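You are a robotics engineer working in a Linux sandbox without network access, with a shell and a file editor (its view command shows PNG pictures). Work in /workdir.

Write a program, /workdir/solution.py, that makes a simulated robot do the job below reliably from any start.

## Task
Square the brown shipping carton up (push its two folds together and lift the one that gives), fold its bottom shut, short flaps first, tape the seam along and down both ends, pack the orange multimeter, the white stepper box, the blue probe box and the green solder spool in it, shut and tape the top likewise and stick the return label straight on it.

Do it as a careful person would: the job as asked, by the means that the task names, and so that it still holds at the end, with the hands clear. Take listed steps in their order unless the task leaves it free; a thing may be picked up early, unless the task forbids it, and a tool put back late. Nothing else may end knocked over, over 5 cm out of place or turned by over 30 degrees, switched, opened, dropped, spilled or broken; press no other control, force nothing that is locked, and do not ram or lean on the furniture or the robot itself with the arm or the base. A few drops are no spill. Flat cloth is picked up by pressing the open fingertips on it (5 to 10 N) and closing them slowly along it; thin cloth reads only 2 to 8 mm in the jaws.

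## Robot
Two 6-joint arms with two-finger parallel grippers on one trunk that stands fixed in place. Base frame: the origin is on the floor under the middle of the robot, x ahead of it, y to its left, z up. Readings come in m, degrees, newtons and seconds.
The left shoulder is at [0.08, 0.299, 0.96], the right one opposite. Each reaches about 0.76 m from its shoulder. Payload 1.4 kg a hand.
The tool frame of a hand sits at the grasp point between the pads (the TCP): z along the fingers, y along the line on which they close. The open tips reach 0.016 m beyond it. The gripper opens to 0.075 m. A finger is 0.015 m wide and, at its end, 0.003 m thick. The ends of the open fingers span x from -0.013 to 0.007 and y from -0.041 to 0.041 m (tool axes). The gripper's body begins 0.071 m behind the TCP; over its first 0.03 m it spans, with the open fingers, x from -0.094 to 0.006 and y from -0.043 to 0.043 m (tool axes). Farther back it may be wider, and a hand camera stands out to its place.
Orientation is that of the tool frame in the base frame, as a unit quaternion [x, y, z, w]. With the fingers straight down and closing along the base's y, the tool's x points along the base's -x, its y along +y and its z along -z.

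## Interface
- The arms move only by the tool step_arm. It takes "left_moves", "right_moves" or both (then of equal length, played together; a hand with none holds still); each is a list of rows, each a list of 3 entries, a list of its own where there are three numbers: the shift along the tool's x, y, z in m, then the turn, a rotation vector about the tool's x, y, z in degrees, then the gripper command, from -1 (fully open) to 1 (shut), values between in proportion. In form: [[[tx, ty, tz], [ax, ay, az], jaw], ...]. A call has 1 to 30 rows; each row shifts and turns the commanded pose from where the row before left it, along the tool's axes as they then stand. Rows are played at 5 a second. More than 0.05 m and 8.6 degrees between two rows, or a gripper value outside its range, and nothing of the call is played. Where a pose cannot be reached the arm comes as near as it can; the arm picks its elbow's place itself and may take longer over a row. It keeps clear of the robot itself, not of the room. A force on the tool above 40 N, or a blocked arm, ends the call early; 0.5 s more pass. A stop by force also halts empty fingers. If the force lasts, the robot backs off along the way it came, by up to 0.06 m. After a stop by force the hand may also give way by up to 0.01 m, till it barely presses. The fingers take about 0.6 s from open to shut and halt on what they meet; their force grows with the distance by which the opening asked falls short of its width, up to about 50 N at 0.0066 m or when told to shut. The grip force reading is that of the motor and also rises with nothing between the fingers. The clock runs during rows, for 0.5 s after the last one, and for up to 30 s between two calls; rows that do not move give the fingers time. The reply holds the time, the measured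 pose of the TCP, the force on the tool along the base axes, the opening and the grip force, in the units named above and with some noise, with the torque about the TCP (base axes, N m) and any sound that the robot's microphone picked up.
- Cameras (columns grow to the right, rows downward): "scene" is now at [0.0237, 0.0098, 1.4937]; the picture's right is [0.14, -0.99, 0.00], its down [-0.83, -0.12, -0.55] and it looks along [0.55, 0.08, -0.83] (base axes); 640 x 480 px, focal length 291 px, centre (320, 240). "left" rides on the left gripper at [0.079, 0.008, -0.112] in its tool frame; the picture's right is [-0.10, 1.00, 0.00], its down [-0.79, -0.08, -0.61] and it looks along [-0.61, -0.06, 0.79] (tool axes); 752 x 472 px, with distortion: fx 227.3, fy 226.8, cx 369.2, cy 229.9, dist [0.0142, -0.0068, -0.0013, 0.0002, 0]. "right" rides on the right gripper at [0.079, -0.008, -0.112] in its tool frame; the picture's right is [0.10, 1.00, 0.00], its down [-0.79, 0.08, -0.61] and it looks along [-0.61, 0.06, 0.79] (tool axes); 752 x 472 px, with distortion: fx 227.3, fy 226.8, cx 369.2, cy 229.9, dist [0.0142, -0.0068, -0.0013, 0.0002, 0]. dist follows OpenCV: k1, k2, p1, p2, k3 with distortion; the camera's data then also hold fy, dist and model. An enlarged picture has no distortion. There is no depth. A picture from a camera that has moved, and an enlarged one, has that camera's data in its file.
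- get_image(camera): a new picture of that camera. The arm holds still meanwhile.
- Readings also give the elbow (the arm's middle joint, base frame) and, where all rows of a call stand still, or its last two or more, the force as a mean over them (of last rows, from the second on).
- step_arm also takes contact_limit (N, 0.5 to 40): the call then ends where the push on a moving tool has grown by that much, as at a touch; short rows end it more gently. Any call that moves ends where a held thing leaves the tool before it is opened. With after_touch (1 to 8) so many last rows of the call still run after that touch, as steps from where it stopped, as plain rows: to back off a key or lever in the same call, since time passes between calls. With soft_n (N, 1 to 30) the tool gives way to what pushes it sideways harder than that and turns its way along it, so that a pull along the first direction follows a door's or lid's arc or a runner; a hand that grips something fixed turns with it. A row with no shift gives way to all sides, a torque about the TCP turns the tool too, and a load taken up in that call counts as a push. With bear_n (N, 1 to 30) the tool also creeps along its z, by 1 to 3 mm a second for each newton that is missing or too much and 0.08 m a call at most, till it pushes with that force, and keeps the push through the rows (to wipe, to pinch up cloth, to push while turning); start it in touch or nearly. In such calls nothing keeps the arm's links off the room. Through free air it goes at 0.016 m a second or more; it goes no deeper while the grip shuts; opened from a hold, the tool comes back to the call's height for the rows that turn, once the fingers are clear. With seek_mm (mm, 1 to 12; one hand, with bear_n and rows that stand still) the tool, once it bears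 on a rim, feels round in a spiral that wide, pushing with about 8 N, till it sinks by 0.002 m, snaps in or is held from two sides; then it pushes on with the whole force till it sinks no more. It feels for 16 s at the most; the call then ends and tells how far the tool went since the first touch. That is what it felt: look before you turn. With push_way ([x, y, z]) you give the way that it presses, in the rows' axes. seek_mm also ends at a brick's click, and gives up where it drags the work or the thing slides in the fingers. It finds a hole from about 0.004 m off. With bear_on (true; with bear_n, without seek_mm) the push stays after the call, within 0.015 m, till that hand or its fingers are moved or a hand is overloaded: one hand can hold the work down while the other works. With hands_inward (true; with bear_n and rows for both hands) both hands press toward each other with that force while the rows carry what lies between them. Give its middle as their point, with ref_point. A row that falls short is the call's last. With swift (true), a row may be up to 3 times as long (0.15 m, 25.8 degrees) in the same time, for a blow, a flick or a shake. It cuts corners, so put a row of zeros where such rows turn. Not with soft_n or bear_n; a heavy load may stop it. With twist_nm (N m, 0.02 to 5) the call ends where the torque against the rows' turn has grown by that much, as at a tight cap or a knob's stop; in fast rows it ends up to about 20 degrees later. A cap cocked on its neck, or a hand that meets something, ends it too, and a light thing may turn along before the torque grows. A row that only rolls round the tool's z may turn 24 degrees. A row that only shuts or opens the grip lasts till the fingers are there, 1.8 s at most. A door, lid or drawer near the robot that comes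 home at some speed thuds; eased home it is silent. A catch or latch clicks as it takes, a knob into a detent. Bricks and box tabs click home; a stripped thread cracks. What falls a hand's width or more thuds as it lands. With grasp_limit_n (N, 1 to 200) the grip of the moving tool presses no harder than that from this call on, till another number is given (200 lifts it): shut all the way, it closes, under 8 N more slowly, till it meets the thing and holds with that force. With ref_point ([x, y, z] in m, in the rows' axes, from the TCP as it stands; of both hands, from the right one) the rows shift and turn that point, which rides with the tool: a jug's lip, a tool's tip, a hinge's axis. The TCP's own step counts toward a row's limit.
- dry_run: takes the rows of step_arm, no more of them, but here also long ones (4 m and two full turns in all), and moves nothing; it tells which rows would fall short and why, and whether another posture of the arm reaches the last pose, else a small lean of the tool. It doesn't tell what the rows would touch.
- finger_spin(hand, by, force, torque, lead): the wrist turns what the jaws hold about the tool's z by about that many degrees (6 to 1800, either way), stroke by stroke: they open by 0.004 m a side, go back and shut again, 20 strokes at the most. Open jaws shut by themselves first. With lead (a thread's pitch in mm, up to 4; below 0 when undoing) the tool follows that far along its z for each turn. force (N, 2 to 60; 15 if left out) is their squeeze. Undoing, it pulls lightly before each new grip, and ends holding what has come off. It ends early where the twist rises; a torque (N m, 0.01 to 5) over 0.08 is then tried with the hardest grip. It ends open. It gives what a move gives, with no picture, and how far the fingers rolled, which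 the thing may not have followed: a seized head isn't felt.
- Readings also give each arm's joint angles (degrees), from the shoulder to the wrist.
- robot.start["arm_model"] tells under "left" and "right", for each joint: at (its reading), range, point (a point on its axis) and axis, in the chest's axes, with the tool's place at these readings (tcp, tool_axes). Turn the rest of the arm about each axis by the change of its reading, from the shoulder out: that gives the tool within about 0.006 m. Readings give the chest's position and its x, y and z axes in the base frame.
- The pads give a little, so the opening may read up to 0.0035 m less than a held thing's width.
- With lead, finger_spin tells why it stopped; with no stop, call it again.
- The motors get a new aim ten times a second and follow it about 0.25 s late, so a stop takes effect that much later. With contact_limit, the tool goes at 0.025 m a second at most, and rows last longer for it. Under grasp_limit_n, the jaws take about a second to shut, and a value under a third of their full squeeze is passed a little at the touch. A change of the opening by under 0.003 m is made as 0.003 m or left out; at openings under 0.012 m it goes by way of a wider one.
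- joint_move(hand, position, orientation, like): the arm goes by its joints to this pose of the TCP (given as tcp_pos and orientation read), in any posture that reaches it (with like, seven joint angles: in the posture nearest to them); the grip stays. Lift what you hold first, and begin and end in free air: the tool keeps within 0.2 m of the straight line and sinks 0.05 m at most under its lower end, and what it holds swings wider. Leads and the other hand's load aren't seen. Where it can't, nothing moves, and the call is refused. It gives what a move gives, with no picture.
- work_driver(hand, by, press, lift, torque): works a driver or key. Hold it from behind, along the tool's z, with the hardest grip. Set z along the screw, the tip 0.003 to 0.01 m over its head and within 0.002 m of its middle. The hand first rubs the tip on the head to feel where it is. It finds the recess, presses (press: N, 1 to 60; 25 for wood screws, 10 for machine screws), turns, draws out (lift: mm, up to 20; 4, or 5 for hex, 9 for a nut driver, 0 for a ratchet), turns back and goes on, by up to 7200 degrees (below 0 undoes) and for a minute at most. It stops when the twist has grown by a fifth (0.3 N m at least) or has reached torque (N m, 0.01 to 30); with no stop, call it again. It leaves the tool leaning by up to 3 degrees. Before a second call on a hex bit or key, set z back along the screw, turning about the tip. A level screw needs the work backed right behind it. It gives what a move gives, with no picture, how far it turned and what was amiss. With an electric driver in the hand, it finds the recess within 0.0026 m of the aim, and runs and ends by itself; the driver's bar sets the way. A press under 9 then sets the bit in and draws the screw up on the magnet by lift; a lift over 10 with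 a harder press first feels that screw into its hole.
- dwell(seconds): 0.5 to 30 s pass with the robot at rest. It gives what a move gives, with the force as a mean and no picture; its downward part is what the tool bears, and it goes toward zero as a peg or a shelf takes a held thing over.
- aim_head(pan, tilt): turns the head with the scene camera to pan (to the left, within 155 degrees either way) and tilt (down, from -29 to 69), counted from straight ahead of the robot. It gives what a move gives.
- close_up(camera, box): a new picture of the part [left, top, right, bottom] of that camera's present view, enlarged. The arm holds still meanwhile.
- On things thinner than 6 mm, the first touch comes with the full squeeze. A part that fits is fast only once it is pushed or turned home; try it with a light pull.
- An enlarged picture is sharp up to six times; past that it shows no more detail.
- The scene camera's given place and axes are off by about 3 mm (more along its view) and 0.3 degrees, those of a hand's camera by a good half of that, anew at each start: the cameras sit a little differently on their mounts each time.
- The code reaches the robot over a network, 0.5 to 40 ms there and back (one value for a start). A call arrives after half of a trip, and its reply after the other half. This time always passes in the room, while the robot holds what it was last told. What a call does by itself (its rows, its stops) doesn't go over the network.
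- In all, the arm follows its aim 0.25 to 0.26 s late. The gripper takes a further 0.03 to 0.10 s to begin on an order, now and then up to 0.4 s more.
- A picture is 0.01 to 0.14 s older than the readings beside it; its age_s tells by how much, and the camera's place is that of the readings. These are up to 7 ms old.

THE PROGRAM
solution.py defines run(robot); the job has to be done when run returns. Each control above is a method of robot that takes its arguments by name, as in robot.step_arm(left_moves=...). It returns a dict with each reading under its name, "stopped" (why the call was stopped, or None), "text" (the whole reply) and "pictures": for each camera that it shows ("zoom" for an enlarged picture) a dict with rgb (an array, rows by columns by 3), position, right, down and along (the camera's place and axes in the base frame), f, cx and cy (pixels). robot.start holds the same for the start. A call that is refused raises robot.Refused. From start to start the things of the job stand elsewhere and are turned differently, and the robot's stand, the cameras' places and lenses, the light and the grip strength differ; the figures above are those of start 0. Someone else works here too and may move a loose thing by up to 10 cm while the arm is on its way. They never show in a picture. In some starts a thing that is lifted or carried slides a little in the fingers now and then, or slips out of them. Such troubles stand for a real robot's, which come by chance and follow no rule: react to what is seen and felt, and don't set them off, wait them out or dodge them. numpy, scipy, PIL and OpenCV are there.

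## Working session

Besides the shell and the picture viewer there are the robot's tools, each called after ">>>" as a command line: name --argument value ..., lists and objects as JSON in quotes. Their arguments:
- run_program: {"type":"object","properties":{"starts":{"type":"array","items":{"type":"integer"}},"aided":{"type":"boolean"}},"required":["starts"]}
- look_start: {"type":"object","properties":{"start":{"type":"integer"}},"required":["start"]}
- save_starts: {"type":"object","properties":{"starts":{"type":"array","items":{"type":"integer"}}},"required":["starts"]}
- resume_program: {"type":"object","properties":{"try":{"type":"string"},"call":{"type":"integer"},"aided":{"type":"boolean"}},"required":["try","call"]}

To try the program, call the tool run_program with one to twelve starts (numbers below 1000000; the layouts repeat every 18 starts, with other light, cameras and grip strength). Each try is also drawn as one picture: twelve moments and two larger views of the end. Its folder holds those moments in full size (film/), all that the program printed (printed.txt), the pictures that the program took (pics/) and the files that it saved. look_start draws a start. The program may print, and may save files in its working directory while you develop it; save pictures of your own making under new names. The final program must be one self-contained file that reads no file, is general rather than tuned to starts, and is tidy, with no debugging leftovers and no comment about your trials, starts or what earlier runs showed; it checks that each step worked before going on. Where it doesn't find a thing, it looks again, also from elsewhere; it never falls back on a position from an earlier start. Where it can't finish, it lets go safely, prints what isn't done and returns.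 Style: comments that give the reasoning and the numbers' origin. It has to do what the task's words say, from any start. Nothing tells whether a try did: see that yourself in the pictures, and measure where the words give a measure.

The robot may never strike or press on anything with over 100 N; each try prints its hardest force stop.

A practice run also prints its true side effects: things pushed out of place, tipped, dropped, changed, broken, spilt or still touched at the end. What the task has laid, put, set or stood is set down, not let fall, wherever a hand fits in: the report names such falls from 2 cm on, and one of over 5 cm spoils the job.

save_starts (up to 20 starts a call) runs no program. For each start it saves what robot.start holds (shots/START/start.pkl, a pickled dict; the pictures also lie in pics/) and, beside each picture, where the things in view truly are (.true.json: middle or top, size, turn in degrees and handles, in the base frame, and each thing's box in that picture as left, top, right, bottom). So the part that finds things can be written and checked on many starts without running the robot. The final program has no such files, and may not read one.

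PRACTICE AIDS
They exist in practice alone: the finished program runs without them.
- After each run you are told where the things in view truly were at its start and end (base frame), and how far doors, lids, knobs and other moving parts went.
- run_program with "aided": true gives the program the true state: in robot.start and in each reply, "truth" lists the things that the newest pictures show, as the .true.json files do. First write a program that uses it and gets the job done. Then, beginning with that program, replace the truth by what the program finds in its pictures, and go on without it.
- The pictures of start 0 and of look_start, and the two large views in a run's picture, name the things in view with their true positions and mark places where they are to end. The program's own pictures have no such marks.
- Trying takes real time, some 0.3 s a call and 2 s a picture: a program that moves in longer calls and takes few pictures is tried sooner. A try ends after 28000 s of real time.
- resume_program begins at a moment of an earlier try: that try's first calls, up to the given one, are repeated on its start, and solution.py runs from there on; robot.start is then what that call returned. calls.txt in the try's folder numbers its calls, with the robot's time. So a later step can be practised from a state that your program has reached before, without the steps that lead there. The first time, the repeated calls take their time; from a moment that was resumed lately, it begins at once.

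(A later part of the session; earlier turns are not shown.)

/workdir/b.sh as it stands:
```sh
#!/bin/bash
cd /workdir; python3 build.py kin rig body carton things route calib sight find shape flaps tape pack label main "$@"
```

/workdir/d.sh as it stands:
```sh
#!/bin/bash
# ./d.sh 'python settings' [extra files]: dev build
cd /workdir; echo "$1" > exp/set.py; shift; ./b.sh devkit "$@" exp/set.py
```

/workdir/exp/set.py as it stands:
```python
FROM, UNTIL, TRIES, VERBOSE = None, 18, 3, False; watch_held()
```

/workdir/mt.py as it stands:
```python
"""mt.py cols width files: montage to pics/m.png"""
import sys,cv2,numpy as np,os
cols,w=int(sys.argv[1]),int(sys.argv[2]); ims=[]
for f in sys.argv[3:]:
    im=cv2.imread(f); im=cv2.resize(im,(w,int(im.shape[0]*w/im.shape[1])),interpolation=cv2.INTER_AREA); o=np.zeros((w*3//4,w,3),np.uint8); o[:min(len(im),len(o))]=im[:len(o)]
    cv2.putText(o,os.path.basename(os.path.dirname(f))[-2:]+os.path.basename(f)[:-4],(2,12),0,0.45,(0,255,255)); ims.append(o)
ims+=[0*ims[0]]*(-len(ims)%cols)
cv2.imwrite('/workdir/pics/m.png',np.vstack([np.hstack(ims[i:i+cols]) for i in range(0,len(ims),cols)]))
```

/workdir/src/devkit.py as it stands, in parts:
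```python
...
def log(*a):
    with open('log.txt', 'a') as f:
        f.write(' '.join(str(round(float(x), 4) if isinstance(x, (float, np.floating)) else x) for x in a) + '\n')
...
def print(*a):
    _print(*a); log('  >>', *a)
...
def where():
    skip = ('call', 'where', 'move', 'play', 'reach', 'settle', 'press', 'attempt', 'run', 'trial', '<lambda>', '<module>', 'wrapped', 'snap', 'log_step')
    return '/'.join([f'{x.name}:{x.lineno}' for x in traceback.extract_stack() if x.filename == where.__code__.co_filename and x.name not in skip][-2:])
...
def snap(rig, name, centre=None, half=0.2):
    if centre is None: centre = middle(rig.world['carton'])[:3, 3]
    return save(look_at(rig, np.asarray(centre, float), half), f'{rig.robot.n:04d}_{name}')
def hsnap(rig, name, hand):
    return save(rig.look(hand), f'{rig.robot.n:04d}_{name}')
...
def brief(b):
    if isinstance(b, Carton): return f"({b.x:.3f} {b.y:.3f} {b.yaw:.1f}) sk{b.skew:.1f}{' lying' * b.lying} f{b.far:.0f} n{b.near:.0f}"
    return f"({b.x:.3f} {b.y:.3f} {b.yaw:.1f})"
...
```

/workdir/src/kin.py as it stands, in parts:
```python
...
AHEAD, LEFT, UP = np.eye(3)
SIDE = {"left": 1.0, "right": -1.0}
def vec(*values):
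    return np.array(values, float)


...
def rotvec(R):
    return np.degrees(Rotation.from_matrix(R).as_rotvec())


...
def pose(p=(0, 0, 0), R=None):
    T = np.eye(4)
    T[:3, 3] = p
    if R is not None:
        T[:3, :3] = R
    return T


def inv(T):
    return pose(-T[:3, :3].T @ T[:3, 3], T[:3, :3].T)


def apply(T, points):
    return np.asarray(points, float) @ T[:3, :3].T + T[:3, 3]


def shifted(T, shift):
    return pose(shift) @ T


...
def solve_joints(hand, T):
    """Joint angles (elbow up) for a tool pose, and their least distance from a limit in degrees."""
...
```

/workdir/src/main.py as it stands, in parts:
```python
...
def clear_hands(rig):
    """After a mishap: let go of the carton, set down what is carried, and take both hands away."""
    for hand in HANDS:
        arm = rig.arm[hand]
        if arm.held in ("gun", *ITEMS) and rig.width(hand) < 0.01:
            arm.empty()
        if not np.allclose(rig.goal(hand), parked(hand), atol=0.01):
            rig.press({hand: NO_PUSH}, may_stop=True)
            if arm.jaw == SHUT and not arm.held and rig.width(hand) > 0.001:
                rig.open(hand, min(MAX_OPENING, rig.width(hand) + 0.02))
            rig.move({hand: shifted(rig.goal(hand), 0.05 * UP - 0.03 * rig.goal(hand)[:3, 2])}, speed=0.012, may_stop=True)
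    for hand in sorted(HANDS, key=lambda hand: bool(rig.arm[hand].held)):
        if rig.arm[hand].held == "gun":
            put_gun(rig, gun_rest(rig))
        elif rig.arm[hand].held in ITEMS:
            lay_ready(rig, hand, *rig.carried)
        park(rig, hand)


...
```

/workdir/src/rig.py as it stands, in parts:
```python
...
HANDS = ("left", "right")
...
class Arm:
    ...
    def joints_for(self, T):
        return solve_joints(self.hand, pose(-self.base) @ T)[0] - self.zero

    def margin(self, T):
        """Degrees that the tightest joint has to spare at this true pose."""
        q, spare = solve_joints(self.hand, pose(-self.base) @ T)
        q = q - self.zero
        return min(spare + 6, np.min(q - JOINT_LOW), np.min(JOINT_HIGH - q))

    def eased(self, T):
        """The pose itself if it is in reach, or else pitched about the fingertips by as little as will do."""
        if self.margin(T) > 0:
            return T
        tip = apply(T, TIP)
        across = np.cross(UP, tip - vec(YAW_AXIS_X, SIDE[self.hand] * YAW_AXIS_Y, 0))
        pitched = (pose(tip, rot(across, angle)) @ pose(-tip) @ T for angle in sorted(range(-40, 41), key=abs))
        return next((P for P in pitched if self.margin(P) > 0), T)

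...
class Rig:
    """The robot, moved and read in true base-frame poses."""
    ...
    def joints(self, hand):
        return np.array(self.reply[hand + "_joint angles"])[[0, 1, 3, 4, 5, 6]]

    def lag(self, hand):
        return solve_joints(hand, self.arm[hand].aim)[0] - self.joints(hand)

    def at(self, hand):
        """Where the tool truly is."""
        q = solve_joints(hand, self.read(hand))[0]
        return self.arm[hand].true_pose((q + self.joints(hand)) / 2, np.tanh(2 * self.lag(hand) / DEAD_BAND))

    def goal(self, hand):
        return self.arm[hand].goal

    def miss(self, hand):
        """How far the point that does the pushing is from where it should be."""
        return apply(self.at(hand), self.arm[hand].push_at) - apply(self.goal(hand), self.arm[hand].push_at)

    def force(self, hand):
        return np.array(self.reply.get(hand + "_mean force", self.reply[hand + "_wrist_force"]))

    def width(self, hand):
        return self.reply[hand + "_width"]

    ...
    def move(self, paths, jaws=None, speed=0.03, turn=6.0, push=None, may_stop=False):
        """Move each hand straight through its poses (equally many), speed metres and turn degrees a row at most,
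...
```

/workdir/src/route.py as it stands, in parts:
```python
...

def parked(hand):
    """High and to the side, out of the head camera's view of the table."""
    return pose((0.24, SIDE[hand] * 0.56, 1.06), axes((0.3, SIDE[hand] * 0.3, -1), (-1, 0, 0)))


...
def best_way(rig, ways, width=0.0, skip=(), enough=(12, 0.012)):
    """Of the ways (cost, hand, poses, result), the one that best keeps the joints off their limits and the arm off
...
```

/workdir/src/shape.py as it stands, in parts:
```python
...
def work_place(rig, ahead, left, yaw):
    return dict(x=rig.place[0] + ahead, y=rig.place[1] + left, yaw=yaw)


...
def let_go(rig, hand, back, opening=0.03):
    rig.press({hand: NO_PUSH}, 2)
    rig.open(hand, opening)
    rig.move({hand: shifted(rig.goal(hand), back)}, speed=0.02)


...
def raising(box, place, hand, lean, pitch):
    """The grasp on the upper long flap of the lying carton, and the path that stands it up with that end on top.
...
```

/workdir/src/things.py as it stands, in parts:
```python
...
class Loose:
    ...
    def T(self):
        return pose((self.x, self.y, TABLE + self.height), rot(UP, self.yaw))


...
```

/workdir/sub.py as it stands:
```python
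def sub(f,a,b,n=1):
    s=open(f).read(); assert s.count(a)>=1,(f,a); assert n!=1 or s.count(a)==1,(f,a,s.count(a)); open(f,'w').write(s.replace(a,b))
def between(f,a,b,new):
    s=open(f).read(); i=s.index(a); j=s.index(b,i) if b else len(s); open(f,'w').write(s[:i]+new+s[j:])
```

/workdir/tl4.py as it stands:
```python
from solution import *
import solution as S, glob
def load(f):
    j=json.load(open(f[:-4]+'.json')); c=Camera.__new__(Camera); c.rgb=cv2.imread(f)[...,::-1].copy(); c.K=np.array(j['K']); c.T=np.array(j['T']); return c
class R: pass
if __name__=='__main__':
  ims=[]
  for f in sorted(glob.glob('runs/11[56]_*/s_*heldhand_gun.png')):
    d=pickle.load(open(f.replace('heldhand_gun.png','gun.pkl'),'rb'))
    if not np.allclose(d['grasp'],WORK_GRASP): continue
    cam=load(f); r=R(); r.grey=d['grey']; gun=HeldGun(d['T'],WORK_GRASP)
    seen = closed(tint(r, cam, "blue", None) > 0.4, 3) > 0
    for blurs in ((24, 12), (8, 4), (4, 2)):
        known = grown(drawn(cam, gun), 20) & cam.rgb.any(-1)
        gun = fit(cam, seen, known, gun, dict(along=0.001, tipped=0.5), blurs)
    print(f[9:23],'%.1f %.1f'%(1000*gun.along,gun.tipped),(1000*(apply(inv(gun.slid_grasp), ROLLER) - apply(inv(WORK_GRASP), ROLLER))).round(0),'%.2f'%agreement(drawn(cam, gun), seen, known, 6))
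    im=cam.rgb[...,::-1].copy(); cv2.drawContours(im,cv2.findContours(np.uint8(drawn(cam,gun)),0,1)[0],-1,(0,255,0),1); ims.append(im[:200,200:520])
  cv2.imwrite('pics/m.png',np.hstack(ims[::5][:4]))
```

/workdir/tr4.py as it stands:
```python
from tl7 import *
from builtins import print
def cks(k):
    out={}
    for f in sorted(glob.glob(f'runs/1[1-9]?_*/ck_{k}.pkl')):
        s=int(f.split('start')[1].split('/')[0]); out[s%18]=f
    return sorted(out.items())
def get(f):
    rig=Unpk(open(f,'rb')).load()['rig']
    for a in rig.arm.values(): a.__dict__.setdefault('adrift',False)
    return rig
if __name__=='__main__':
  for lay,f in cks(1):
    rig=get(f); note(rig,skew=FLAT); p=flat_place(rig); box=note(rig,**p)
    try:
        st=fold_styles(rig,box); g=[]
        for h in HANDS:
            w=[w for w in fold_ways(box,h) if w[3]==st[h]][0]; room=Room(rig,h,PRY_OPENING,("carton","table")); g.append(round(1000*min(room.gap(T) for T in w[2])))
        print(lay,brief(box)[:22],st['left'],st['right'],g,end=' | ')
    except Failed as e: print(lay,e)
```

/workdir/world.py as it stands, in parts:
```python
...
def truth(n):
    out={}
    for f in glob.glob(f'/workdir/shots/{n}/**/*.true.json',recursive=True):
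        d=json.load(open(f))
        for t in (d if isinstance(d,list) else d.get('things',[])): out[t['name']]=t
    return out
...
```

```bash
cd /workdir && sed -n 1,12p tl7.py && cat > ts1.py <<'E'
from tr4 import *
for lay,f in cks(2):
    rig=get(f); box=rig.world['carton']
    place = work_place(rig, -0.015, 0.03, 0.0)
    ways = [(abs(pitch - 15) + 0.1 * abs(lean - 40), hand, raising(box, place, hand, lean, pitch), (hand, lean, pitch))
            for hand, lean, pitch in product(HANDS, (25, 35, 45, 55, 62), (10, 15, 20, 25))]
    way = best_way(rig, ways, 0.05, skip=("carton",)); h=way[0]; P=raising(box,place,*way); arm=rig.arm[h]
    E=shifted(P[-1], replace(box,lying=False,**place).way(0, 0.02 * SIDE[h], 0.06))
    print(lay,f[5:16],way,[round(arm.margin(T)) for T in P[::2]+[E]], solve_joints(h,pose(-arm.base)@E)[0].round(), (1000*arm.base).round(), arm.zero.round(1))
E
python3 ts1.py
```

```text
from tl4 import *
def pic(f):
    j=json.load(open(f[:-4]+'.json')); j['rgb']=cv2.imread(f)[...,::-1]; return Camera(j)
def still(run):
    rig=Unpk(open('runs/121_start31/ck_0.pkl','rb')).load()['rig']; rig.world={}
    rig.overview=pic(sorted(glob.glob(run+'/pics/*scene.png'))[-1]); survey_table(rig); return rig
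if __name__=='__main__':
    rig=still('runs/121_start32'); print(rig.grey,rig.table_edge,rig.table_sides)
    for f,y in (('106',0.36),('108',0.02)):
      cam=pic(f'runs/121_start32/pics/{f}_zoom.png')
      for name in ITEMS:
        t,a=spot(rig,cam,name,Item(0.5,y,0,name,ITEMS[name]),0.27,lambda x,y:on_table(rig,x,y,-0.02)); print(name,brief(t),round(a,2))
0 134_start36 ('left', 35, 15) [8, 27, 51, 61, 43, 16, -21] [ 26.  56.  14.  93.  59. -59.] [18.  5. -1.] [-0.1  0.1  0.7  4.5 -0.2 -1.4]
1 134_start37 ('left', 45, 15) [12, 29, 53, 59, 50, 29, 9] [ 21.  48.  33.  79.  49. -62.] [ 2.  0. 10.] [ 0.3  1.2  0.4  0.5  0.7 -0.4]
2 121_start38 ('left', 45, 20) [11, 35, 51, 56, 45, 24, -11] [ 20.  58.  14.  89.  49. -62.] [-7.  1.  7.] [ 0.3  1.1  0.5 -0.7  1.1  0.1]
3 110_start21 ('left', 55, 15) [11, 31, 49, 55, 44, 25, -11] [ 16.  60.  14.  84.  38. -64.] [-10.   6.   5.] [ 0.3  0.7  0.2 -1.8  0.5  1.7]
4 110_start22 ('right', 45, 15) [8, 29, 48, 55, 48, 25, -9] [ 19.  57.  14.  91.  48. -64.] [-3. -1.  1.] [-0.6  0.5 -0.2  1.4 -1.2 -0.4]
7 115_start25 ('left', 45, 20) [9, 35, 47, 53, 43, 20, -17] [ 21.  58.  14.  89.  49. -62.] [-10.   7.   2.] [-0.1  0.5 -0.4 -1.5 -0.7  1.8]
9 116_start27 ('left', 45, 15) [13, 33, 52, 58, 45, 21, -15] [ 21.  58.  14.  89.  49. -61.] [-9. -1.  3.] [ 0.6  0.6 -0.5 -2.3  1.4 -0.9]
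10 116_start28 ('left', 55, 20) [12, 38, 48, 52, 42, 25, -11] [ 16.  61.  14.  84.  38. -64.] [-8.  2.  8.] [ 0.4  0.8  0.7 -1.3  1.4  2.1]
11 116_start29 ('left', 45, 20) [16, 39, 48, 54, 45, 24, -12] [ 21.  58.  14.  89.  49. -61.] [-4.  5.  3.] [ 0.6  0.5  0.1 -0.2  1.6  2.6]
12 116_start30 ('left', 45, 15) [10, 30, 46, 53, 50, 28, 4] [ 22.  51.  27.  82.  49. -60.] [3. 0. 2.] [-0.6  0.8 -0.2  1.4 -2.4  4.2]
13 121_start31 ('right', 45, 20) [12, 39, 47, 53, 45, 19, -19] [ 18.  58.  14.  91.  48. -65.] [ 2. -2.  5.] [-0.   0.7  0.2  1.3 -0.  -0.7]
14 134_start50 ('left', 45, 15) [21, 32, 52, 57, 52, 26, -11] [ 21.  56.  14.  90.  49. -62.] [22.  3. -7.] [ 0.4 -0.2  0.2  7.2 -0.   5.3]
15 121_start33 ('left', 45, 20) [13, 35, 53, 58, 43, 14, -24] [ 20.  58.  14.  89.  48. -63.] [-1. -1.  3.] [ 0.6  0.4  0.2 -0.   1.3 -1.5]
16 121_start34 ('left', 45, 15) [11, 28, 52, 57, 50, 29, 10] [ 21.  48.  33.  80.  49. -62.] [ 5. -3.  5.] [1.1 0.6 0.1 1.5 3.7 1. ]
17 134_start53 ('right', 35, 15) [11, 30, 54, 60, 41, 17, -19] [ 24.  56.  14.  94.  58. -61.] [10. -2.  5.] [-0.   0.5  0.9  1.5  0.3 -1.8]
```

```bash
cd /workdir && cat src/flaps.py src/label.py
```

```text
from shape import *


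def crease_force(name, angle):
    """What a fingertip 0.06 m from the hinge has to push with; a crease is stiffest just before it breaks."""
    if name in ("far", "near"):
        return np.interp(angle, (0, 15, 30, 60, 90), (0, 7, 8, 5, 4))
    return 4.2 * min(1, angle / 12)


def push_flap(rig, hand, name, finger, angles, forces=None):
    """Take a flap through these angles with a fingertip, while the other hand pushes back as hard."""
    box, holder = rig.world["carton"], other(hand)
    forces = [crease_force(name, a) for a in angles] if forces is None else forces
    # The push stays flatter than the flap's normal, so that friction never drags the fingertip down to the hinge.
    slopes = np.interp(angles, (0, 30, 60, 90, 180), (-5, 8, 45, 90, 180))
    pushes = np.array([-force * box.flap(name, slope)[:3, :3] @ OUT[name] for slope, force in zip(slopes, forces)])
    bearing = rig.arm[holder].push * UP
    rig.move({hand: [finger(box, a) for a in angles], holder: [rig.goal(holder)] * len(angles)}, speed=0.008,
             push={hand: pushes, holder: bearing - pushes * (1, 1, 0)})


def come_to_flap(rig, hand, finger, angle, width):
    """Bring the fingertip to just outside a flap that stands at this angle."""
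    box = hover(rig, lambda box: {hand: (shifted(finger(box, angle, 0.03), 0.04 * UP), width)})
    rig.reach({hand: finger(box, angle, 0.022)})
    rig.move({hand: finger(box, angle, 0.008)}, speed=0.008)


def far_corner(box, angle=0.0):
    """The left hand on the left corner of the far flap, low enough to stay out of the right hand's way."""
    return leaning(box.flap("far", angle), box.on_flap("far", angle, 0.035, 0, 0.082), 62)


def crease_short(rig, hand):
    """Bend the short flap on this hand's side well into the carton; it springs back by half. A push from the side
    would shear the tube, so the fingers' slanted edges bear down on the flap's top edge and roll on it."""
    contact = vec(-0.021, 0, 0.002)

    def fingers(box, angle):
        lean = np.interp(angle, (20, 60, 90, 128), (62, 47, 27, 0))
        return leaning(box.T, box.on_flap(hand, angle, FLAP, CARD / 2), SIDE[hand] * lean, 0, 90 + 105 * SIDE[hand], contact)

    def bend(angles, down, inward):
        pushes = [box.way(0, -SIDE[hand] * side, -force) for force, side in zip(down, inward)]
        rig.move({hand: [fingers(box, angle) for angle in angles]}, speed=0.006, turn=4, push={hand: pushes})

    box = hover(rig, lambda box: {hand: (shifted(fingers(box, 0), 0.04 * UP), 0.0)})
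    rig.arm[hand].push_at = contact
    rig.reach({hand: shifted(fingers(box, 0), 0.008 * UP)})
    bend((0, 0, 0, 7, 15, 22, 30), (2, 4, 6, 7, 7, 6.5, 6), (0.5, 1, 1.5, 2, 2, 2, 1.5))
    bend((45, 60, 75, 90), (5, 4.5, 4, 4), (1, 0.7, 0.3, 0))
    # In the packed carton the fingertips would meet the things from 115 degrees on.
    deepest = 113 if box.under else 128
    bend((102, deepest, deepest), (4, 4, 4), (-0.3, -0.7, -0.7))
    bend((100, 80, 60), (1.5, 0, 0), (0, 0, 0))
    rig.move({hand: shifted(rig.goal(hand), box.way(0, 0.02 * SIDE[hand], 0.06))})
    note(rig, **{hand: deepest / 2})
    park(rig, hand)
    need(getattr(see_carton(rig, "skew", otherwise=box), hand) > 45, "the %s short flap has not stayed bent" % hand)


def shut_short_flaps(rig):
    """Crease both short flaps, press them down and trap them under the far long flap."""
    if see_carton(rig, "skew").far > 20:
        return
    for hand in HANDS:
        if getattr(rig.world["carton"], hand) < 45:
            crease_short(rig, hand)
    pinch(rig, "left", far_corner, (0, 0.05, 0.03))
    slide(rig, "left", work_place(rig, -0.015, -0.01, 10.0))

    def bridge(box, z):
        # The fingers' slanted edges, laid level, span the gap between the two flaps.
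        return leaning(box.T, apply(box.T, (-0.027, 0.056, z)), -40, own=vec(-0.008, 0, 0.016))

    see_carton(rig, "skew")
    box = hover(rig, lambda box: {"right": (bridge(box, 0.11), 0.0)})
    rig.arm["right"].push_at = vec(-0.05, 0, -0.02)
    rig.reach({"right": bridge(box, 0.05)})
    rig.move({"right": [bridge(box, -0.008)] * 3}, speed=0.008, push={"right": -6 * UP})
    need(rig.miss("right")[2] < 0.012, "the short flaps have not gone down")
    rig.press({"left": -5 * UP}, 2)
    rig.move({"left": [far_corner(box, a) for a in (8, 15, 22, 30, 30, 40, 50)]}, speed=0.008, turn=4)
    rig.move({"right": [bridge(box, 0.02), shifted(bridge(box, 0.13), box.way(-0.015))]}, speed=0.012, push={"right": NO_PUSH})
    note(rig, far=50.0, left=85.0, right=85.0)
    park(rig, "right")
    # From 72 degrees the far flap springs back to about 35, which still holds the short ones.
    rig.move({"left": [far_corner(box, a) for a in (58, 65, 72, 72)]}, speed=0.008, turn=4)
    rig.move({"left": [far_corner(box, a) for a in (60, 48, 36)]}, speed=0.01, push={"left": NO_PUSH})
    let_go(rig, "left", box.way(0, 0.05, 0.02), 0.02)
    note(rig, far=35.0)
    park(rig, "left")
    need(see_carton(rig, "far").far > 20, "the far flap has not stayed bent")


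def shut_long_flaps(rig):
    """Turn the carton so that the seam suits the tape gun, and crease both long flaps flat."""
    if see_carton(rig, "far", "near").near > 25:
        return
    pinch(rig, "right", lambda box: leaning(box.T, box.on_flap("near", 0, 0.035), -4, 0, 180), (0, 0, 0.06))
    box = slide(rig, "right", taping_place(rig))
    inner_tip = vec(0, -0.039, 0.016)

    def left_finger(box, angle, off=0.004):
        reach = np.interp(angle, (30, 60, 90), (0.064, 0.066, 0.062))
        return leaning(box.T, box.on_flap("far", angle, reach, off, 0.03), 45, np.interp(angle, (0, 90), (10, 25)), 0, inner_tip)

    def right_finger(box, angle, off=0.005):
        return leaning(box.T, box.on_flap("near", angle, np.interp(angle, (0, 45, 90), (0.058, 0.066, 0.058)), off), -12, -45, -90)

    # The near flap jams on the short ones unless the far flap holds them right down.
    come_to_flap(rig, "left", left_finger, min(box.far, 45) - 5, MAX_OPENING)
    rig.arm["left"].push_at = inner_tip
    push_flap(rig, "left", "far", left_finger, (45, 60, 75, 90, 90), (2, 5, 5.5, 6, 6))
    rig.press({"left": -10 * UP}, 2, jaws={"left": jaw_for(0.064)})
    need(abs(rig.miss("left")[2]) < 0.012, "the far flap has not gone down")
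    note(rig, far=90.0, left=90.0, right=90.0)
    let_go(rig, "right", 0.07 * UP)
    come_to_flap(rig, "right", right_finger, 0, 0.0)
    for angles in ((0, 7, 15), (22, 30), (45, 60), (75, 90, 90)):
        push_flap(rig, "right", "near", right_finger, angles)
    box = note(rig, far=50.0, near=42.0)
    rig.move({"right": [right_finger(box, a) for a in (70, 50, 40)] + [right_finger(box, 40, 0.04)]}, speed=0.01, push={"right": NO_PUSH})
    rig.move({"left": shifted(rig.goal("left"), box.way(0.02, 0, 0.08))}, speed=0.01, push={"left": NO_PUSH})
    park(rig, *HANDS)
    box = see_carton(rig, "far", "near")
    need(min(box.far, box.near) > 25, "a long flap has not stayed bent")
from pack import *

# The fingertips take 13 mm of the label's free end; on the carton its middle lies this far to the far side of the seam.
LABEL_TIP, LABEL_OFFSET = 0.044, 0.032
# A level hand is beyond the wrist's range, and its lower finger would lie on the carton.
LABEL_PITCH = 22
# Where the right hand holds the label down while the left lets go: on the half that has been laid first.
HELD_AT = (0.02, 0.0)


def flat_hand(frame, back, up, pitch, side):
    """Jaws one above the other, pointing along the frame's x and pitched down, their tips back from its origin."""
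    R = frame[:3, :3] @ rot(LEFT, pitch) @ axes(AHEAD, side * LEFT)
    return pose(apply(frame, (-back, 0, up)) - R @ vec(-0.0015, 0, 0.016), R)


def label_spot(box):
    return box.T @ pose((LABEL_OFFSET, 0, CARD / 2), rot(UP, -90))


@dataclass
class HeldLabel:
    """The label as it hangs from the fingertips: shifted and turned between them, and drooping mostly near them."""
    tips: np.ndarray
    x: float = 0.0
    y: float = 0.0
    yaw: float = 0.0
    droop: float = 15.0
    colour = "white"

    @property
    def askew(self):
        return pose((self.x, self.y, 0), rot(UP, self.yaw))

    def marks(self):
        pinched, step = LABEL_LENGTH / 2 - LABEL_TIP, (LABEL_LENGTH / 2 + LABEL_TIP) / 6
        T = self.tips @ pose(R=rot(LEFT, LABEL_PITCH)) @ self.askew
        marks = [(patch(T @ pose(-pinched / 2 * AHEAD), 0, pinched, LABEL_WIDTH), 1)]
        for share in -np.diff(np.linspace(1, 0, 7) ** 3):
            T = T @ pose(R=rot(LEFT, share * self.droop)) @ pose(step * AHEAD)
            marks.append((patch(T @ pose(-step / 2 * AHEAD), 0, step, LABEL_WIDTH), 1))
        return marks


class StuckLabel(Feeder):
    height = WALL + CARD


def take_label(rig):
    """Pinch the end that juts out of the feeder and peel the label off upwards."""
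    def path(feeder, pitch, side):
        # The jaws' middle plane passes through the peel bar, about which the free end bends.
        slope = np.tan(np.radians(pitch))
        stations = [(LABEL_TIP + 0.03, 0.047 * slope), (LABEL_TIP, 0.017 * slope), (0.054, 0.02), (0.07, 0.045), (0.075, 0.09)]
        return [flat_hand(feeder.T, back, up, pitch, side) for back, up in stations]

    def before(feeder):
        ways = [(0.5 * (pitch - LABEL_PITCH) + side, "left", path(feeder, pitch, side), (pitch, side)) for pitch, side in product(range(LABEL_PITCH, 44, 3), (-1, 1))]
        chosen.append(best_way(rig, ways, 0.03, skip=("feeder",), enough=(8, 0.012)))
        need(chosen[-1], "the label cannot be reached")
        return shifted(path(feeder, *chosen[-1])[0], 0.02 * UP)

    chosen = []
    find(rig, "feeder")
    poses = path(come_over(rig, "left", "feeder", before, 0.03), *chosen[-1])
    rig.reach({"left": poses[0]}, speed=0.015)
    rig.reach({"left": poses[1]}, speed=0.008)
    rig.shut("left")
    rig.move({"left": poses[2:]}, speed=0.006)
    rig.label_side = chosen[-1][1]
    hanging = Block("label", pose((0.004, 0, -0.03), rot(LEFT, 35)), (0.1, LABEL_WIDTH, 0.01))
    rig.arm["left"].hold("label", [hanging], flat_hand(np.eye(4), LABEL_TIP, 0, LABEL_PITCH, rig.label_side))


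def see_held_label(rig):
    """Where the label's middle is from where a true grasp would have it."""
    label = HeldLabel(rig.at("left") @ inv(flat_hand(np.eye(4), 0, 0, LABEL_PITCH, rig.label_side)))
    cam = look_at(rig, label.tips[:3, 3], 0.2)
    known = in_view(rig, cam, loads=False) & ~painted(cam, [(rig.world["leaflet"].blocks()[0], 1)])
    label, agrees = refine(cam, tint(rig, cam, "white", 0.0006), known, label, dict(x=0.001, y=0.001, yaw=1.0, droop=2.0), 30)
    if agrees > 0.8:
        return pose(-LABEL_TIP * AHEAD) @ label.askew @ pose(LABEL_TIP * AHEAD)
    if see_again(rig, "feeder"):
        rig.arm["left"].empty()
        raise Failed("the label has stayed on the feeder")
    return np.eye(4)


def on_label(label, style, place, z):
    """The right hand with its fingertips z above this place of the label."""
    return leaning(label @ pose(R=rot(UP, 90)), apply(label, (*place, z)), *style)


def dabbing_style(rig, label, places):
    ways = [(0.1 * abs(style[0] + 25) + 0.2 * abs(style[1]), "right", [on_label(label, style, place, z) for place in places for z in (0, 0.04)], style)
            for style in product((-25, -15, -35), (-10, -20, 0, -30), (180, 0))]
    style = best_way(rig, ways, skip=("carton",))
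    need(style, "the right hand cannot press the label")
    rig.arm["right"].push_at = TIP
    return style


def dab(rig, finger):
    """Press with 6 N at finger(0), coming straight down."""
    rig.move({"right": [finger(0.025)] * 2}, speed=0.015)
    rig.move({"right": [finger(0.004)] + [finger(0)] * 4}, speed=0.007, push={"right": [NO_PUSH] + [-6 * UP] * 4})


def lay_label(rig):
    """Lower the label until its drooping end sticks, roll the rest down, hold it and draw the finger out."""
    def holding(back, up):
        return flat_hand(aim, back, up, LABEL_PITCH, rig.label_side)

    if rig.arm["left"].held != "label":
        bring_back(rig, 0.05)
        take_label(rig)
    see_carton(rig)
    box = hover(rig, lambda box: {"left": (flat_hand(label_spot(box), 0.027, 0.085, LABEL_PITCH, rig.label_side), 0.0)})
    rig.settle("left")
    # The label may sit askew in the jaws: the hand is put off by as much the other way.
    aim = label_spot(box) @ inv(see_held_label(rig))
    style = dabbing_style(rig, label_spot(box), [HELD_AT])
    # The droop shortens the label by 17 mm, which the hand gives back as it comes down.
    rig.reach({"left": [holding(0.027, 0.085), holding(0.027, 0.068)]}, speed=0.008)
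    rig.reach({"left": [holding(0.027, 0.055), holding(0.034, 0.04), holding(0.04, 0.025), holding(LABEL_TIP, 0.007)]}, speed=0.005)
    rig.arm["left"].empty()
    travel(rig, "right", on_label(label_spot(box), style, HELD_AT, 0.04), SHUT)
    dab(rig, partial(on_label, label_spot(box), style, HELD_AT))
    rig.open("left", 0.006)
    rig.move({"left": [holding(0.06, 0.011), holding(0.08, 0.02)]}, speed=0.004)
    rig.move({"left": holding(0.1, 0.08)})
    park(rig, "left")
    lift_off(rig, "right", 0.06 * UP)
    park(rig, "right")


def see_stuck_label(rig):
    """The label's frame on the carton, and the degrees by which it is off the seam."""
    box = see_carton(rig)
    guess = StuckLabel(*label_spot(box)[:2, 3], box.yaw - 90)
    label, agrees = spot(rig, look_at(rig, guess.T[:3, 3], 0.15), "carton", guess, 0.03, near(guess), 20)
    need(agrees > GOOD_MATCH, "the label is not to be seen on the carton")
    return label.T, label.yaw - guess.yaw


def press_label(rig):
    label, _ = see_stuck_label(rig)
    # Two rows of places a fingertip's width apart, from the end that was laid first so that no fold is trapped.
    places = list(product(np.linspace(0.049, -0.049, 8), (-0.022, 0.022)))
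    style = dabbing_style(rig, label, places)
    travel(rig, "right", on_label(label, style, places[0], 0.04), SHUT)
    for place in places:
        dab(rig, partial(on_label, label, style, place))
        lift_off(rig, "right", 0.025 * UP)
    rig.move({"right": shifted(rig.goal("right"), 0.05 * UP)})
    park(rig, "right")
    print("the label is %.1f degrees off the seam" % abs(see_stuck_label(rig)[1]))
```

```bash
cd /workdir && python3 - <<'E'
from sub import *
sub('src/rig.py','''    def eased(self, T):
        """The pose itself if it is in reach, or else pitched about the fingertips by as little as will do."""
        if self.margin(T) > 0:
            return T
''','''    def eased(self, T, spare=0):
        """The pose itself if it is in reach, or else pitched about the fingertips by as little as will do."""
        if self.margin(T) > spare:
            return T
''')
sub('src/rig.py',"return next((P for P in pitched if self.margin(P) > 0), T)","return next((P for P in pitched if self.margin(P) > spare), T)")
sub('src/route.py','''def parked(hand):''','''def draw_back(rig, hand, shift, **options):
    """Shift an empty hand, pitched if need be: near the arm's full stretch friction reads as a large force."""
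    rig.move({hand: rig.arm[hand].eased(shifted(rig.goal(hand), shift), 14)}, **options)


def parked(hand):''')
sub('src/shape.py',"    rig.move({hand: shifted(rig.goal(hand), back)}, speed=0.02)\n","    draw_back(rig, hand, back, speed=0.02)\n")
sub('src/main.py',"rig.move({hand: shifted(rig.goal(hand), 0.05 * UP - 0.03 * rig.goal(hand)[:3, 2])}, speed=0.012, may_stop=True)","draw_back(rig, hand, 0.05 * UP - 0.03 * rig.goal(hand)[:3, 2], speed=0.012, may_stop=True)")
E
cat > exp/one.py <<'E'
_shut = Rig.shut
def shut(self, hand):
    f = self.world['feeder']; c = apply(f.T, (-0.04, 0, 0))
    hsnap(self, 'open', hand); snap(self, 'open', c, 0.09)
    w = _shut(self, hand); hsnap(self, 'shut', hand); snap(self, 'shut', c, 0.09)
    log('shut', w, (1000 * apply(inv(f.T) @ self.at(hand), vec(-0.0015, 0, 0.016))).round(1), rotvec((inv(self.goal(hand)) @ self.at(hand))[:3, :3]).round(1), brief(f), f.T[:3, 3], self.robot.truth['return label']['centre'], self.joints(hand), rotvec((inv(f.T) @ self.goal(hand))[:3,:3]).round())
    return w
Rig.shut = shut
_tl = take_label
def take_label(rig):
    _tl(rig); snap(rig, 'taken', apply(rig.world['feeder'].T, (-0.04, 0, 0.03)), 0.12); hsnap(rig, 'taken', 'left'); log('w', rig.width('left')); raise Stop
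E
./d.sh 'FROM, UNTIL, TRIES, VERBOSE = ("134_start50","16"), 16, 1, False' exp/one.py; grep -n "class Feeder" -A28 src/things.py
```

```text
65:class Feeder(Loose):
66-    """Its frame is in the middle of the label, with x away from the end that juts out."""
67-    height, colour, turns = FEEDER_HEIGHT, "white", 180
68-
69-    def marks(self):
70-        return [(patch(self.T, 0, LABEL_LENGTH, LABEL_WIDTH), 1)]
71-
72-    def blocks(self):
73-        # The label comes off on whatever brushes it, so it counts as a centimetre larger all round.
74-        return [Block("label", self.T, vec(LABEL_LENGTH, LABEL_WIDTH, 0) + 0.02),
75-                Block("feeder", self.T @ pose((0.026, 0, -FEEDER_HEIGHT / 2)), (0.118, 0.12, FEEDER_HEIGHT), 0.006)]
76-
77-
78-def gun_blocks(T):
79-    return [Block("roll", T @ pose(ROLL), (2 * ROLL_RADIUS, 2 * ROLL_RADIUS, 0.054), ROLL_RADIUS),
80-            Block("handle", T, (0.125, HANDLE_WIDTH, 0.028)), Block("head", T @ pose((0.21, -0.02, 0)), (0.07, 0.05, 0.056))]
81-
82-
83-def gun_marks(T):
84-    roll, handle, _ = gun_blocks(T)
85-    return [(handle, 1), (roll, 0), (patch(roll.T, 0.025, 0.073, 0.073, 0.0365), 1)]
86-
87-
88-class Gun(Loose):
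89-    """It lies on the flat of its roll."""
90-    height, colour, turns = 0.031, "blue", 360
91-
92-    def marks(self):
93-        return gun_marks(self.T)
```

>>> resume_program --try "134_start50" --call 943 --aided true

```text
start 50: the program ran to its end; ended at 2108 s after 25 calls; force stops 2, the hardest at 40 N; side effects: none; picture: runs/135_start50/film.png
truly, at the start (base frame, m): brown shipping carton middle [0.487, -0.029, 0.742], turned -80.0 degrees; orange multimeter middle [0.541, 0.323, 0.755], turned 102.0 degrees; brown shipping carton inside top [0.448, -0.036, 0.818], turned -80.0 degrees; white stepper box middle [0.422, 0.196, 0.759], turned 138.0 degrees; blue probe box middle [0.529, 0.183, 0.752], turned 104.0 degrees; green solder spool middle [0.523, -0.552, 0.754], turned -2.0 degrees; return label middle [0.657, 0.189, 0.815], turned -89.0 degrees; brown shipping carton front bottom flap middle [0.405, -0.044, 0.742], turned to 0.0 degrees (shut 90.0, open 0.0); brown shipping carton left bottom flap middle [0.402, -0.008, 0.748], turned to 0.0 degrees (shut 90.0, open 0.0); brown shipping carton back bottom flap middle [0.431, -0.191, 0.751], turned to 0.0 degrees (shut 90.0, open 0.0); brown shipping carton left wall middle [0.481, 0.006, 0.748], turned to 2.0 degrees (shut 90.0, open 0.0); brown shipping carton back wall middle [0.514, -0.176, 0.751], turned to 178.0 degrees (shut 90.0, open 0.0); white sleeve middle [0.449, 0.436, 0.762], turned 90.0 degrees; white sleeve middle [0.449, 0.462, 0.762], turned 90.0 degrees; brown shipping carton left top flap middle [0.56, 0.02, 0.748], turned to 0.0 degrees (shut 90.0, open 0.0); brown shipping carton front top flap middle [0.57, -0.014, 0.742], turned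 to 0.0 degrees (shut 90.0, open 0.0)
truly, at the end (base frame, m): return label middle [0.657, 0.189, 0.815], turned -89.0 degrees; label feeder middle [0.683, 0.19, 0.777], turned -89.0 degrees; brown shipping carton front top flap middle [0.489, 0.001, 0.833], turned to 90.3 degrees (shut 90.0, open 0.0); brown shipping carton left top flap middle [0.409, 0.016, 0.829], turned to 89.9 degrees (shut 90.0, open 0.0); brown shipping carton left wall middle [0.378, 0.039, 0.787], turned to 89.0 degrees (shut 90.0, open 0.0); brown shipping carton right top flap middle [0.524, -0.076, 0.829], turned to 89.9 degrees (shut 90.0, open 0.0); brown shipping carton back top flap middle [0.443, -0.061, 0.833], turned to 90.1 degrees (shut 90.0, open 0.0); drive wheel middle [0.64, 0.447, 0.779], turned -180.0 degrees; white sleeve middle [0.449, 0.436, 0.762], turned 90.0 degrees; brown shipping carton right wall middle [0.554, -0.099, 0.787], turned to 89.0 degrees (shut 90.0, open 0.0); brown shipping carton back bottom flap middle [0.443, -0.061, 0.742], turned to 90.0 degrees (shut 90.0, open 0.0); lithium cell middle [0.58, 0.475, 0.759], turned -90.0 degrees; ball castor middle [0.494, 0.475, 0.765], turned -90.0 degrees; parts rack middle [0.552, 0.475, 0.754], turned -90.0 degrees; white sleeve middle [0.449, 0.462, 0.762], turned 90.0 degrees; brown shipping carton back wall middle [0.42, -0.091, 0.787], turned to 91.0 degrees (shut 90.0, open 0.0)
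truly, parts that move: brown shipping carton front bottom flap turns from 90 (shut) to 0 (open) degrees: 0 at the start, -10.6 to 90.3 on the way, 90 at the end; brown shipping carton left bottom flap turns from 90 (shut) to 0 (open) degrees: 0 at the start, 0 to 130.6 on the way, 89.7 at the end; brown shipping carton back bottom flap turns from 90 (shut) to 0 (open) degrees: 0 at the start, -9.8 to 90.3 on the way, 90 at the end; brown shipping carton left wall turns from 90 (shut) to 0 (open) degrees: 2 at the start, 2 to 135 on the way, 89 at the end; brown shipping carton back wall turns from 90 (shut) to 0 (open) degrees: 178 at the start, 45 to 178 on the way, 91 at the end; brown shipping carton left top flap turns from 90 (shut) to 0 (open) degrees: 0 at the start, 0 to 114 on the way, 89.9 at the end; brown shipping carton front top flap turns from 90 (shut) to 0 (open) degrees: 0 at the start, -7.3 to 90.3 on the way, 90.3 at the end; brown shipping carton back top flap turns from 90 (shut) to 0 (open) degrees: 0 at the start, -1.9 to 90.3 on the way, 90.1 at the end
```

```bash
cd /workdir && cat runs/135*/log.txt; python3 mt.py 3 520 runs/135*/s_*.png
```

```text
== 16 lay the label on [call 943 t 2076]
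shut 0.0 [-49.5   1.7  -2.1] [-1.1 -0.   0.4] (0.650 0.186 2.0) [0.65  0.186 0.815] [0.657, 0.189, 0.817] [ 12.3  42.5 129.6 -65.3 103.8  90.2] [-85.  85. -57.]
w 0.0
```

View /workdir/pics/m.png

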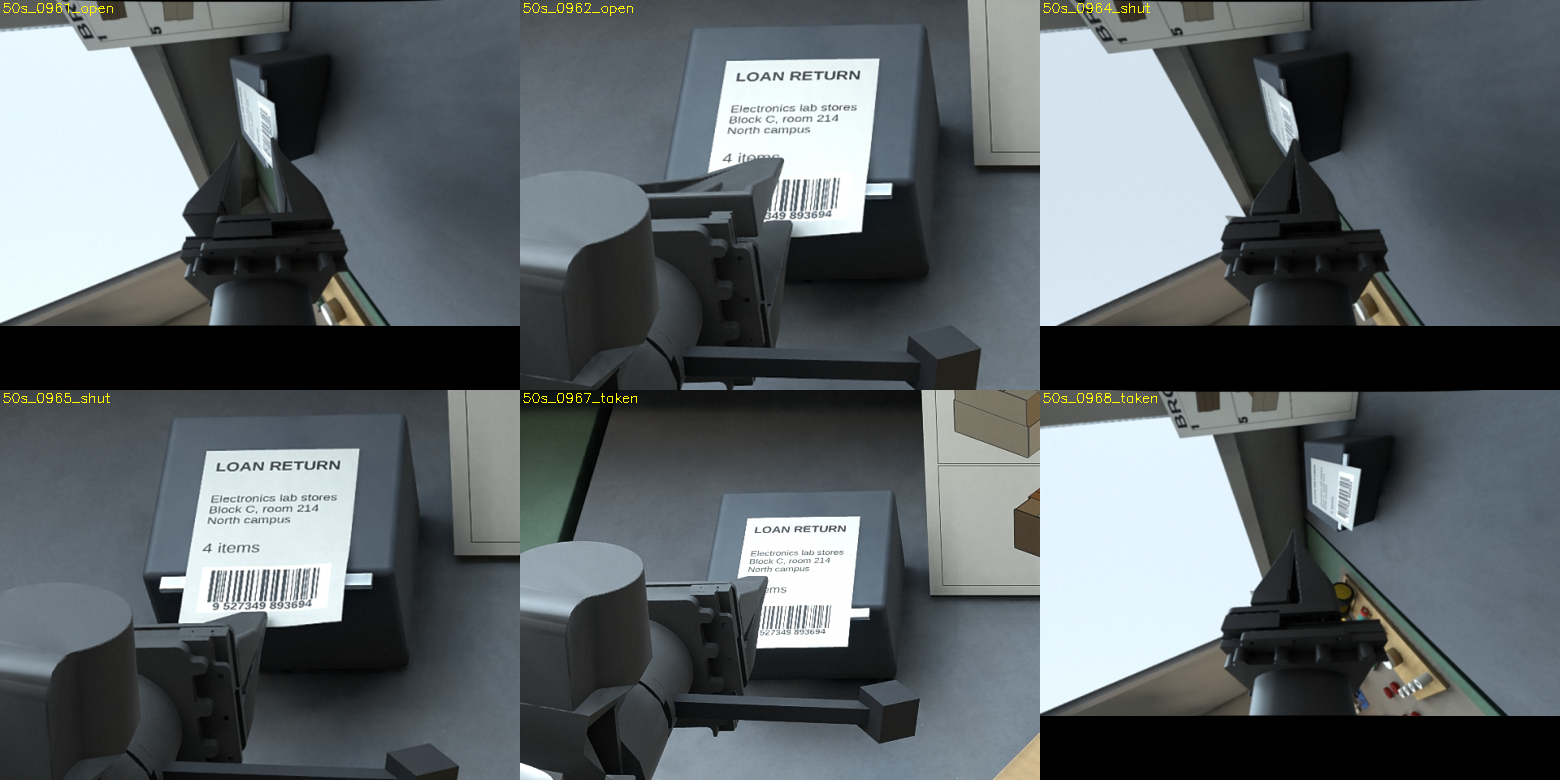

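```bash
cd /workdir && cat >> exp/one.py <<'E'
_mv = Rig.move
def mv(self, paths, *a, **k):
    ok = _mv(self, paths, *a, **k)
    if 'left' in paths:
        arm = self.arm['left']
        log(self.robot.n, where().split('/')[-1][:14], 'S' * any(x.name == 'settle' for x in traceback.extract_stack()), (1000 * self.miss('left')).round(0), 'dq', (arm.joints_for(arm.goal) - arm.joints_for(self.at('left'))).round(1), 'lag', self.lag('left').round(1), 'trim', arm.trim.round(1), 'F', self.force('left').round(), self.reply['text'].split('\n')[0][:60])
    return ok
Rig.move = mv
E
./d.sh 'FROM, UNTIL, TRIES, VERBOSE = ("134_start50","16"), 16, 1, False' exp/one.py; sed -n '/^def come_over/,/^def [a-z_]*(/p' src/find.py | head -40
```

```text
def come_over(rig, hand, name, above, width):
    """Bring the open hand to the pose above(thing) and look again from there, since the thing may have been moved."""
    rig.arm[hand].push_at, unseen = TIP, None
    for _ in range(4):
        thing = rig.world[name]
        travel(rig, hand, above(thing), jaw_for(width))
        rig.settle(hand)
        # The hand's camera sees the label at too flat an angle to measure it well.
        if name == "feeder" and see_again(rig, name) or see_again(rig, name, rig.look(hand)):
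            if same_place(thing, rig.world[name]):
                return rig.world[name]
        elif unseen and same_place(thing, unseen):
            return thing
        else:
            unseen = thing
            park(rig, hand)
            find(rig, name)
    raise Failed("the %s does not stay in its place" % name)


def go_down_on(rig, hand, name, choose, grasp, width):
```

>>> resume_program --try "134_start50" --call 943

```text
start 50: the program ran to its end; ended at 2108 s after 25 calls; force stops 0; side effects: none; picture: runs/136_start50/film.png
truly, at the start (base frame, m): brown shipping carton middle [0.487, -0.029, 0.742], turned -80.0 degrees; orange multimeter middle [0.541, 0.323, 0.755], turned 102.0 degrees; brown shipping carton inside top [0.448, -0.036, 0.818], turned -80.0 degrees; white stepper box middle [0.422, 0.196, 0.759], turned 138.0 degrees; blue probe box middle [0.529, 0.183, 0.752], turned 104.0 degrees; green solder spool middle [0.523, -0.552, 0.754], turned -2.0 degrees; return label middle [0.657, 0.189, 0.815], turned -89.0 degrees; brown shipping carton front bottom flap middle [0.405, -0.044, 0.742], turned to 0.0 degrees (shut 90.0, open 0.0); brown shipping carton left bottom flap middle [0.402, -0.008, 0.748], turned to 0.0 degrees (shut 90.0, open 0.0); brown shipping carton back bottom flap middle [0.431, -0.191, 0.751], turned to 0.0 degrees (shut 90.0, open 0.0); brown shipping carton left wall middle [0.481, 0.006, 0.748], turned to 2.0 degrees (shut 90.0, open 0.0); brown shipping carton back wall middle [0.514, -0.176, 0.751], turned to 178.0 degrees (shut 90.0, open 0.0); white sleeve middle [0.449, 0.436, 0.762], turned 90.0 degrees; white sleeve middle [0.449, 0.462, 0.762], turned 90.0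 degrees; brown shipping carton left top flap middle [0.56, 0.02, 0.748], turned to 0.0 degrees (shut 90.0, open 0.0); brown shipping carton front top flap middle [0.57, -0.014, 0.742], turned to 0.0 degrees (shut 90.0, open 0.0)
truly, at the end (base frame, m): return label middle [0.657, 0.189, 0.815], turned -89.0 degrees; label feeder middle [0.683, 0.19, 0.777], turned -89.0 degrees; brown shipping carton front top flap middle [0.489, 0.001, 0.833], turned to 90.3 degrees (shut 90.0, open 0.0); brown shipping carton left top flap middle [0.409, 0.016, 0.829], turned to 89.9 degrees (shut 90.0, open 0.0); brown shipping carton left wall middle [0.378, 0.039, 0.787], turned to 89.0 degrees (shut 90.0, open 0.0); brown shipping carton right top flap middle [0.524, -0.076, 0.829], turned to 89.9 degrees (shut 90.0, open 0.0); brown shipping carton back top flap middle [0.443, -0.061, 0.833], turned to 90.1 degrees (shut 90.0, open 0.0); drive wheel middle [0.64, 0.447, 0.779], turned -180.0 degrees; white sleeve middle [0.449, 0.436, 0.762], turned 90.0 degrees; brown shipping carton right wall middle [0.554, -0.099, 0.787], turned to 89.0 degrees (shut 90.0, open 0.0); brown shipping carton back bottom flap middle [0.443, -0.061, 0.742], turned to 90.0 degrees (shut 90.0, open 0.0); lithium cell middle [0.58, 0.475, 0.759], turned -90.0 degrees; ball castor middle [0.494, 0.475, 0.765], turned -90.0 degrees; parts rack middle [0.552, 0.475, 0.754], turned -90.0 degrees; white sleeve middle [0.449, 0.462, 0.762], turned 90.0 degrees; brown shipping carton back wall middle [0.42, -0.091, 0.787], turned to 91.0 degrees (shut 90.0, open 0.0)
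truly, parts that move: brown shipping carton front bottom flap turns from 90 (shut) to 0 (open) degrees: 0 at the start, 0 to 0 on the way, 0 at the end; brown shipping carton left bottom flap turns from 90 (shut) to 0 (open) degrees: 0 at the start, 0 to 0 on the way, 0 at the end; brown shipping carton back bottom flap turns from 90 (shut) to 0 (open) degrees: 0 at the start, 0 to 90 on the way, 90 at the end; brown shipping carton left wall turns from 90 (shut) to 0 (open) degrees: 2 at the start, 2 to 89 on the way, 89 at the end; brown shipping carton back wall turns from 90 (shut) to 0 (open) degrees: 178 at the start, 91 to 178 on the way, 91 at the end; brown shipping carton left top flap turns from 90 (shut) to 0 (open) degrees: 0 at the start, 0 to 89.9 on the way, 89.9 at the end; brown shipping carton front top flap turns from 90 (shut) to 0 (open) degrees: 0 at the start, 0 to 90.3 on the way, 90.3 at the end; brown shipping carton right top flap turns from 90 (shut) to 0 (open) degrees: 89.9 at the start, 89.9 to 89.9 on the way, 89.9 at the end
```

```bash
cd /workdir && cat runs/136*/log.txt | sed 's/  */ /g; s/\. / /g' | cut -c1-200
```

```text
== 16 lay the label on [call 943 t 2076]
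948 mv:2602 [ 1 -3 4.] dq [-0.2 0.6 0.3 -0.6 0.4 0.4] lag [ 0.3 1.9 1.1 -2 1.3 1.2] trim [-0 0 0 0 -0 0.] F [2 1 5.] t: 2088.6
949 mv:2602 S [ 1 -1 2.] dq [-0.2 -0.2 -0.1 0.9 -0.1 -0.6] lag [-0.3 1.7 1.1 -1.2 1.1 0.7] trim [ 0.4 0.6 0.3 -0.6 0.4 0.4] F [ 1 -0 5.] t: 2089.8
950 mv:2602 S [-0 -1 2.] dq [-0.1 0.2 -0.2 0.5 -0 -0.2] lag [-0.5 -1.3 0.9 1.7 -0.6 -0.8] trim [ 0.1 0.2 0.3 -0.1 0.3 0.2] F [ 4 -3 -5.] t: 2090.9
951 mv:2602 S [ 1 -1 1.] dq [ 0 0.1 0.2 -0.3 0.2 0.1] lag [-0.5 1.1 -0.8 1.4 -0.4 -0.8] trim [-0 -0.3 0.2 0.4 0.3 -0 ] F [-5 -0 1.] t: 2092.0
953 mv:2602 [ 2 -0 5.] dq [ 0.1 0.5 0.2 -0.2 0.1 0.2] lag [ 0.2 1.5 -0.9 -1.2 1.2 0.3] trim [-0 -0.3 0.2 0.3 0.2 -0 ] F [-5 2 6.] t: 2093.6
954 mv:2602 S [ 2 -0 5.] dq [0 0.3 0.2 0.3 0 0.1] lag [ 0.2 1.8 0.9 -0.9 1.2 0.8] trim [-0 0.3 -0.1 0.1 0.2 -0.1] F [1 0 5.] t: 2094.7
955 mv:2602 S [-1 0 -2.] dq [ 0 -0.3 -0.2 0.4 0.1 0 ] lag [0.2 1.5 0.7 1.4 1.2 0.8] trim [-0 0.5 0.1 -0.3 0.2 -0 ] F [2 1 4.] t: 2095.8
956 mv:2602 S [-0 0 1.] dq [ 0 0.2 -0.2 0 0 0.1] lag [ 0.2 -1.3 -1.2 1.5 1.2 0.9] trim [-0 0.3 0.2 0.1 0.2 -0 ] F [-2 2 -4.] t: 2096.9
957 mv:2602 [ 2 -1 7.] dq [-0.1 0.4 0.1 0.7 -0.2 0.1] lag [-0.6 1.9 -1 2.1 -0.9 -0.7] trim [-0 0.2 0.1 0.1 0.2 -0 ] F [-7 0 5.] t: 2098.7
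958 mv:2602 S [ 4 -1 7.] dq [-0 0.3 0.4 0.4 -0.1 -0 ] lag [-0.5 2.1 -0.7 2.6 -1 0.5] trim [-0 0.6 0.1 0.8 -0.1 -0.2] F [-7 0 6.] t: 2099.8
959 mv:2602 S [ 3 -1 5.] dq [ 0 0.1 0.5 0.5 0.3 -0.1] lag [-0.5 2.2 1.1 3 -0.7 0.4] trim [-0 0.9 -0.1 1.2 -0.1 -0.2] F [-1 -1 6.] t: 2100.9
960 mv:2602 S [ 3 -1 5.] dq [ 0 0.1 0.4 0.3 0.1 -0.2] lag [-0.5 2.2 1.6 3.3 0.8 -0.9] trim [-0 0.9 0.3 1.6 -0.3 0.2] F [ 2 -2 5.] t: 2102.1
963 mv:2602 [-4 1 -9.] dq [ 0 -0.2 -0.2 -1.4 0.1 -0.1] lag [-0.5 1.9 1 1.6 0.8 -0.8] trim [-0 0.9 0.3 1.6 -0.3 0.2] F [ 1 -1 4.] t: 2104.1
shut 0.0 [-47.9 0.8 -1.8] [-1.7 -0.1 0.3] (0.650 0.186 1.9) [0.65 0.186 0.815] [0.657, 0.189, 0.815] [ 12.3 42.1 129 -63.7 103.7 90.5] [-85 85 -57.]
966 mv:2602 [-1 0 -2.] dq [ 0.2 -0 -0.2 0.1 0.5 0.1] lag [ 0.7 -1.3 -1 2.2 1.3 1 ] trim [-0 0.4 0.2 0.8 -0.1 0.1] F [ 1 1 -7.] t: 2107.9
w 0.0
```

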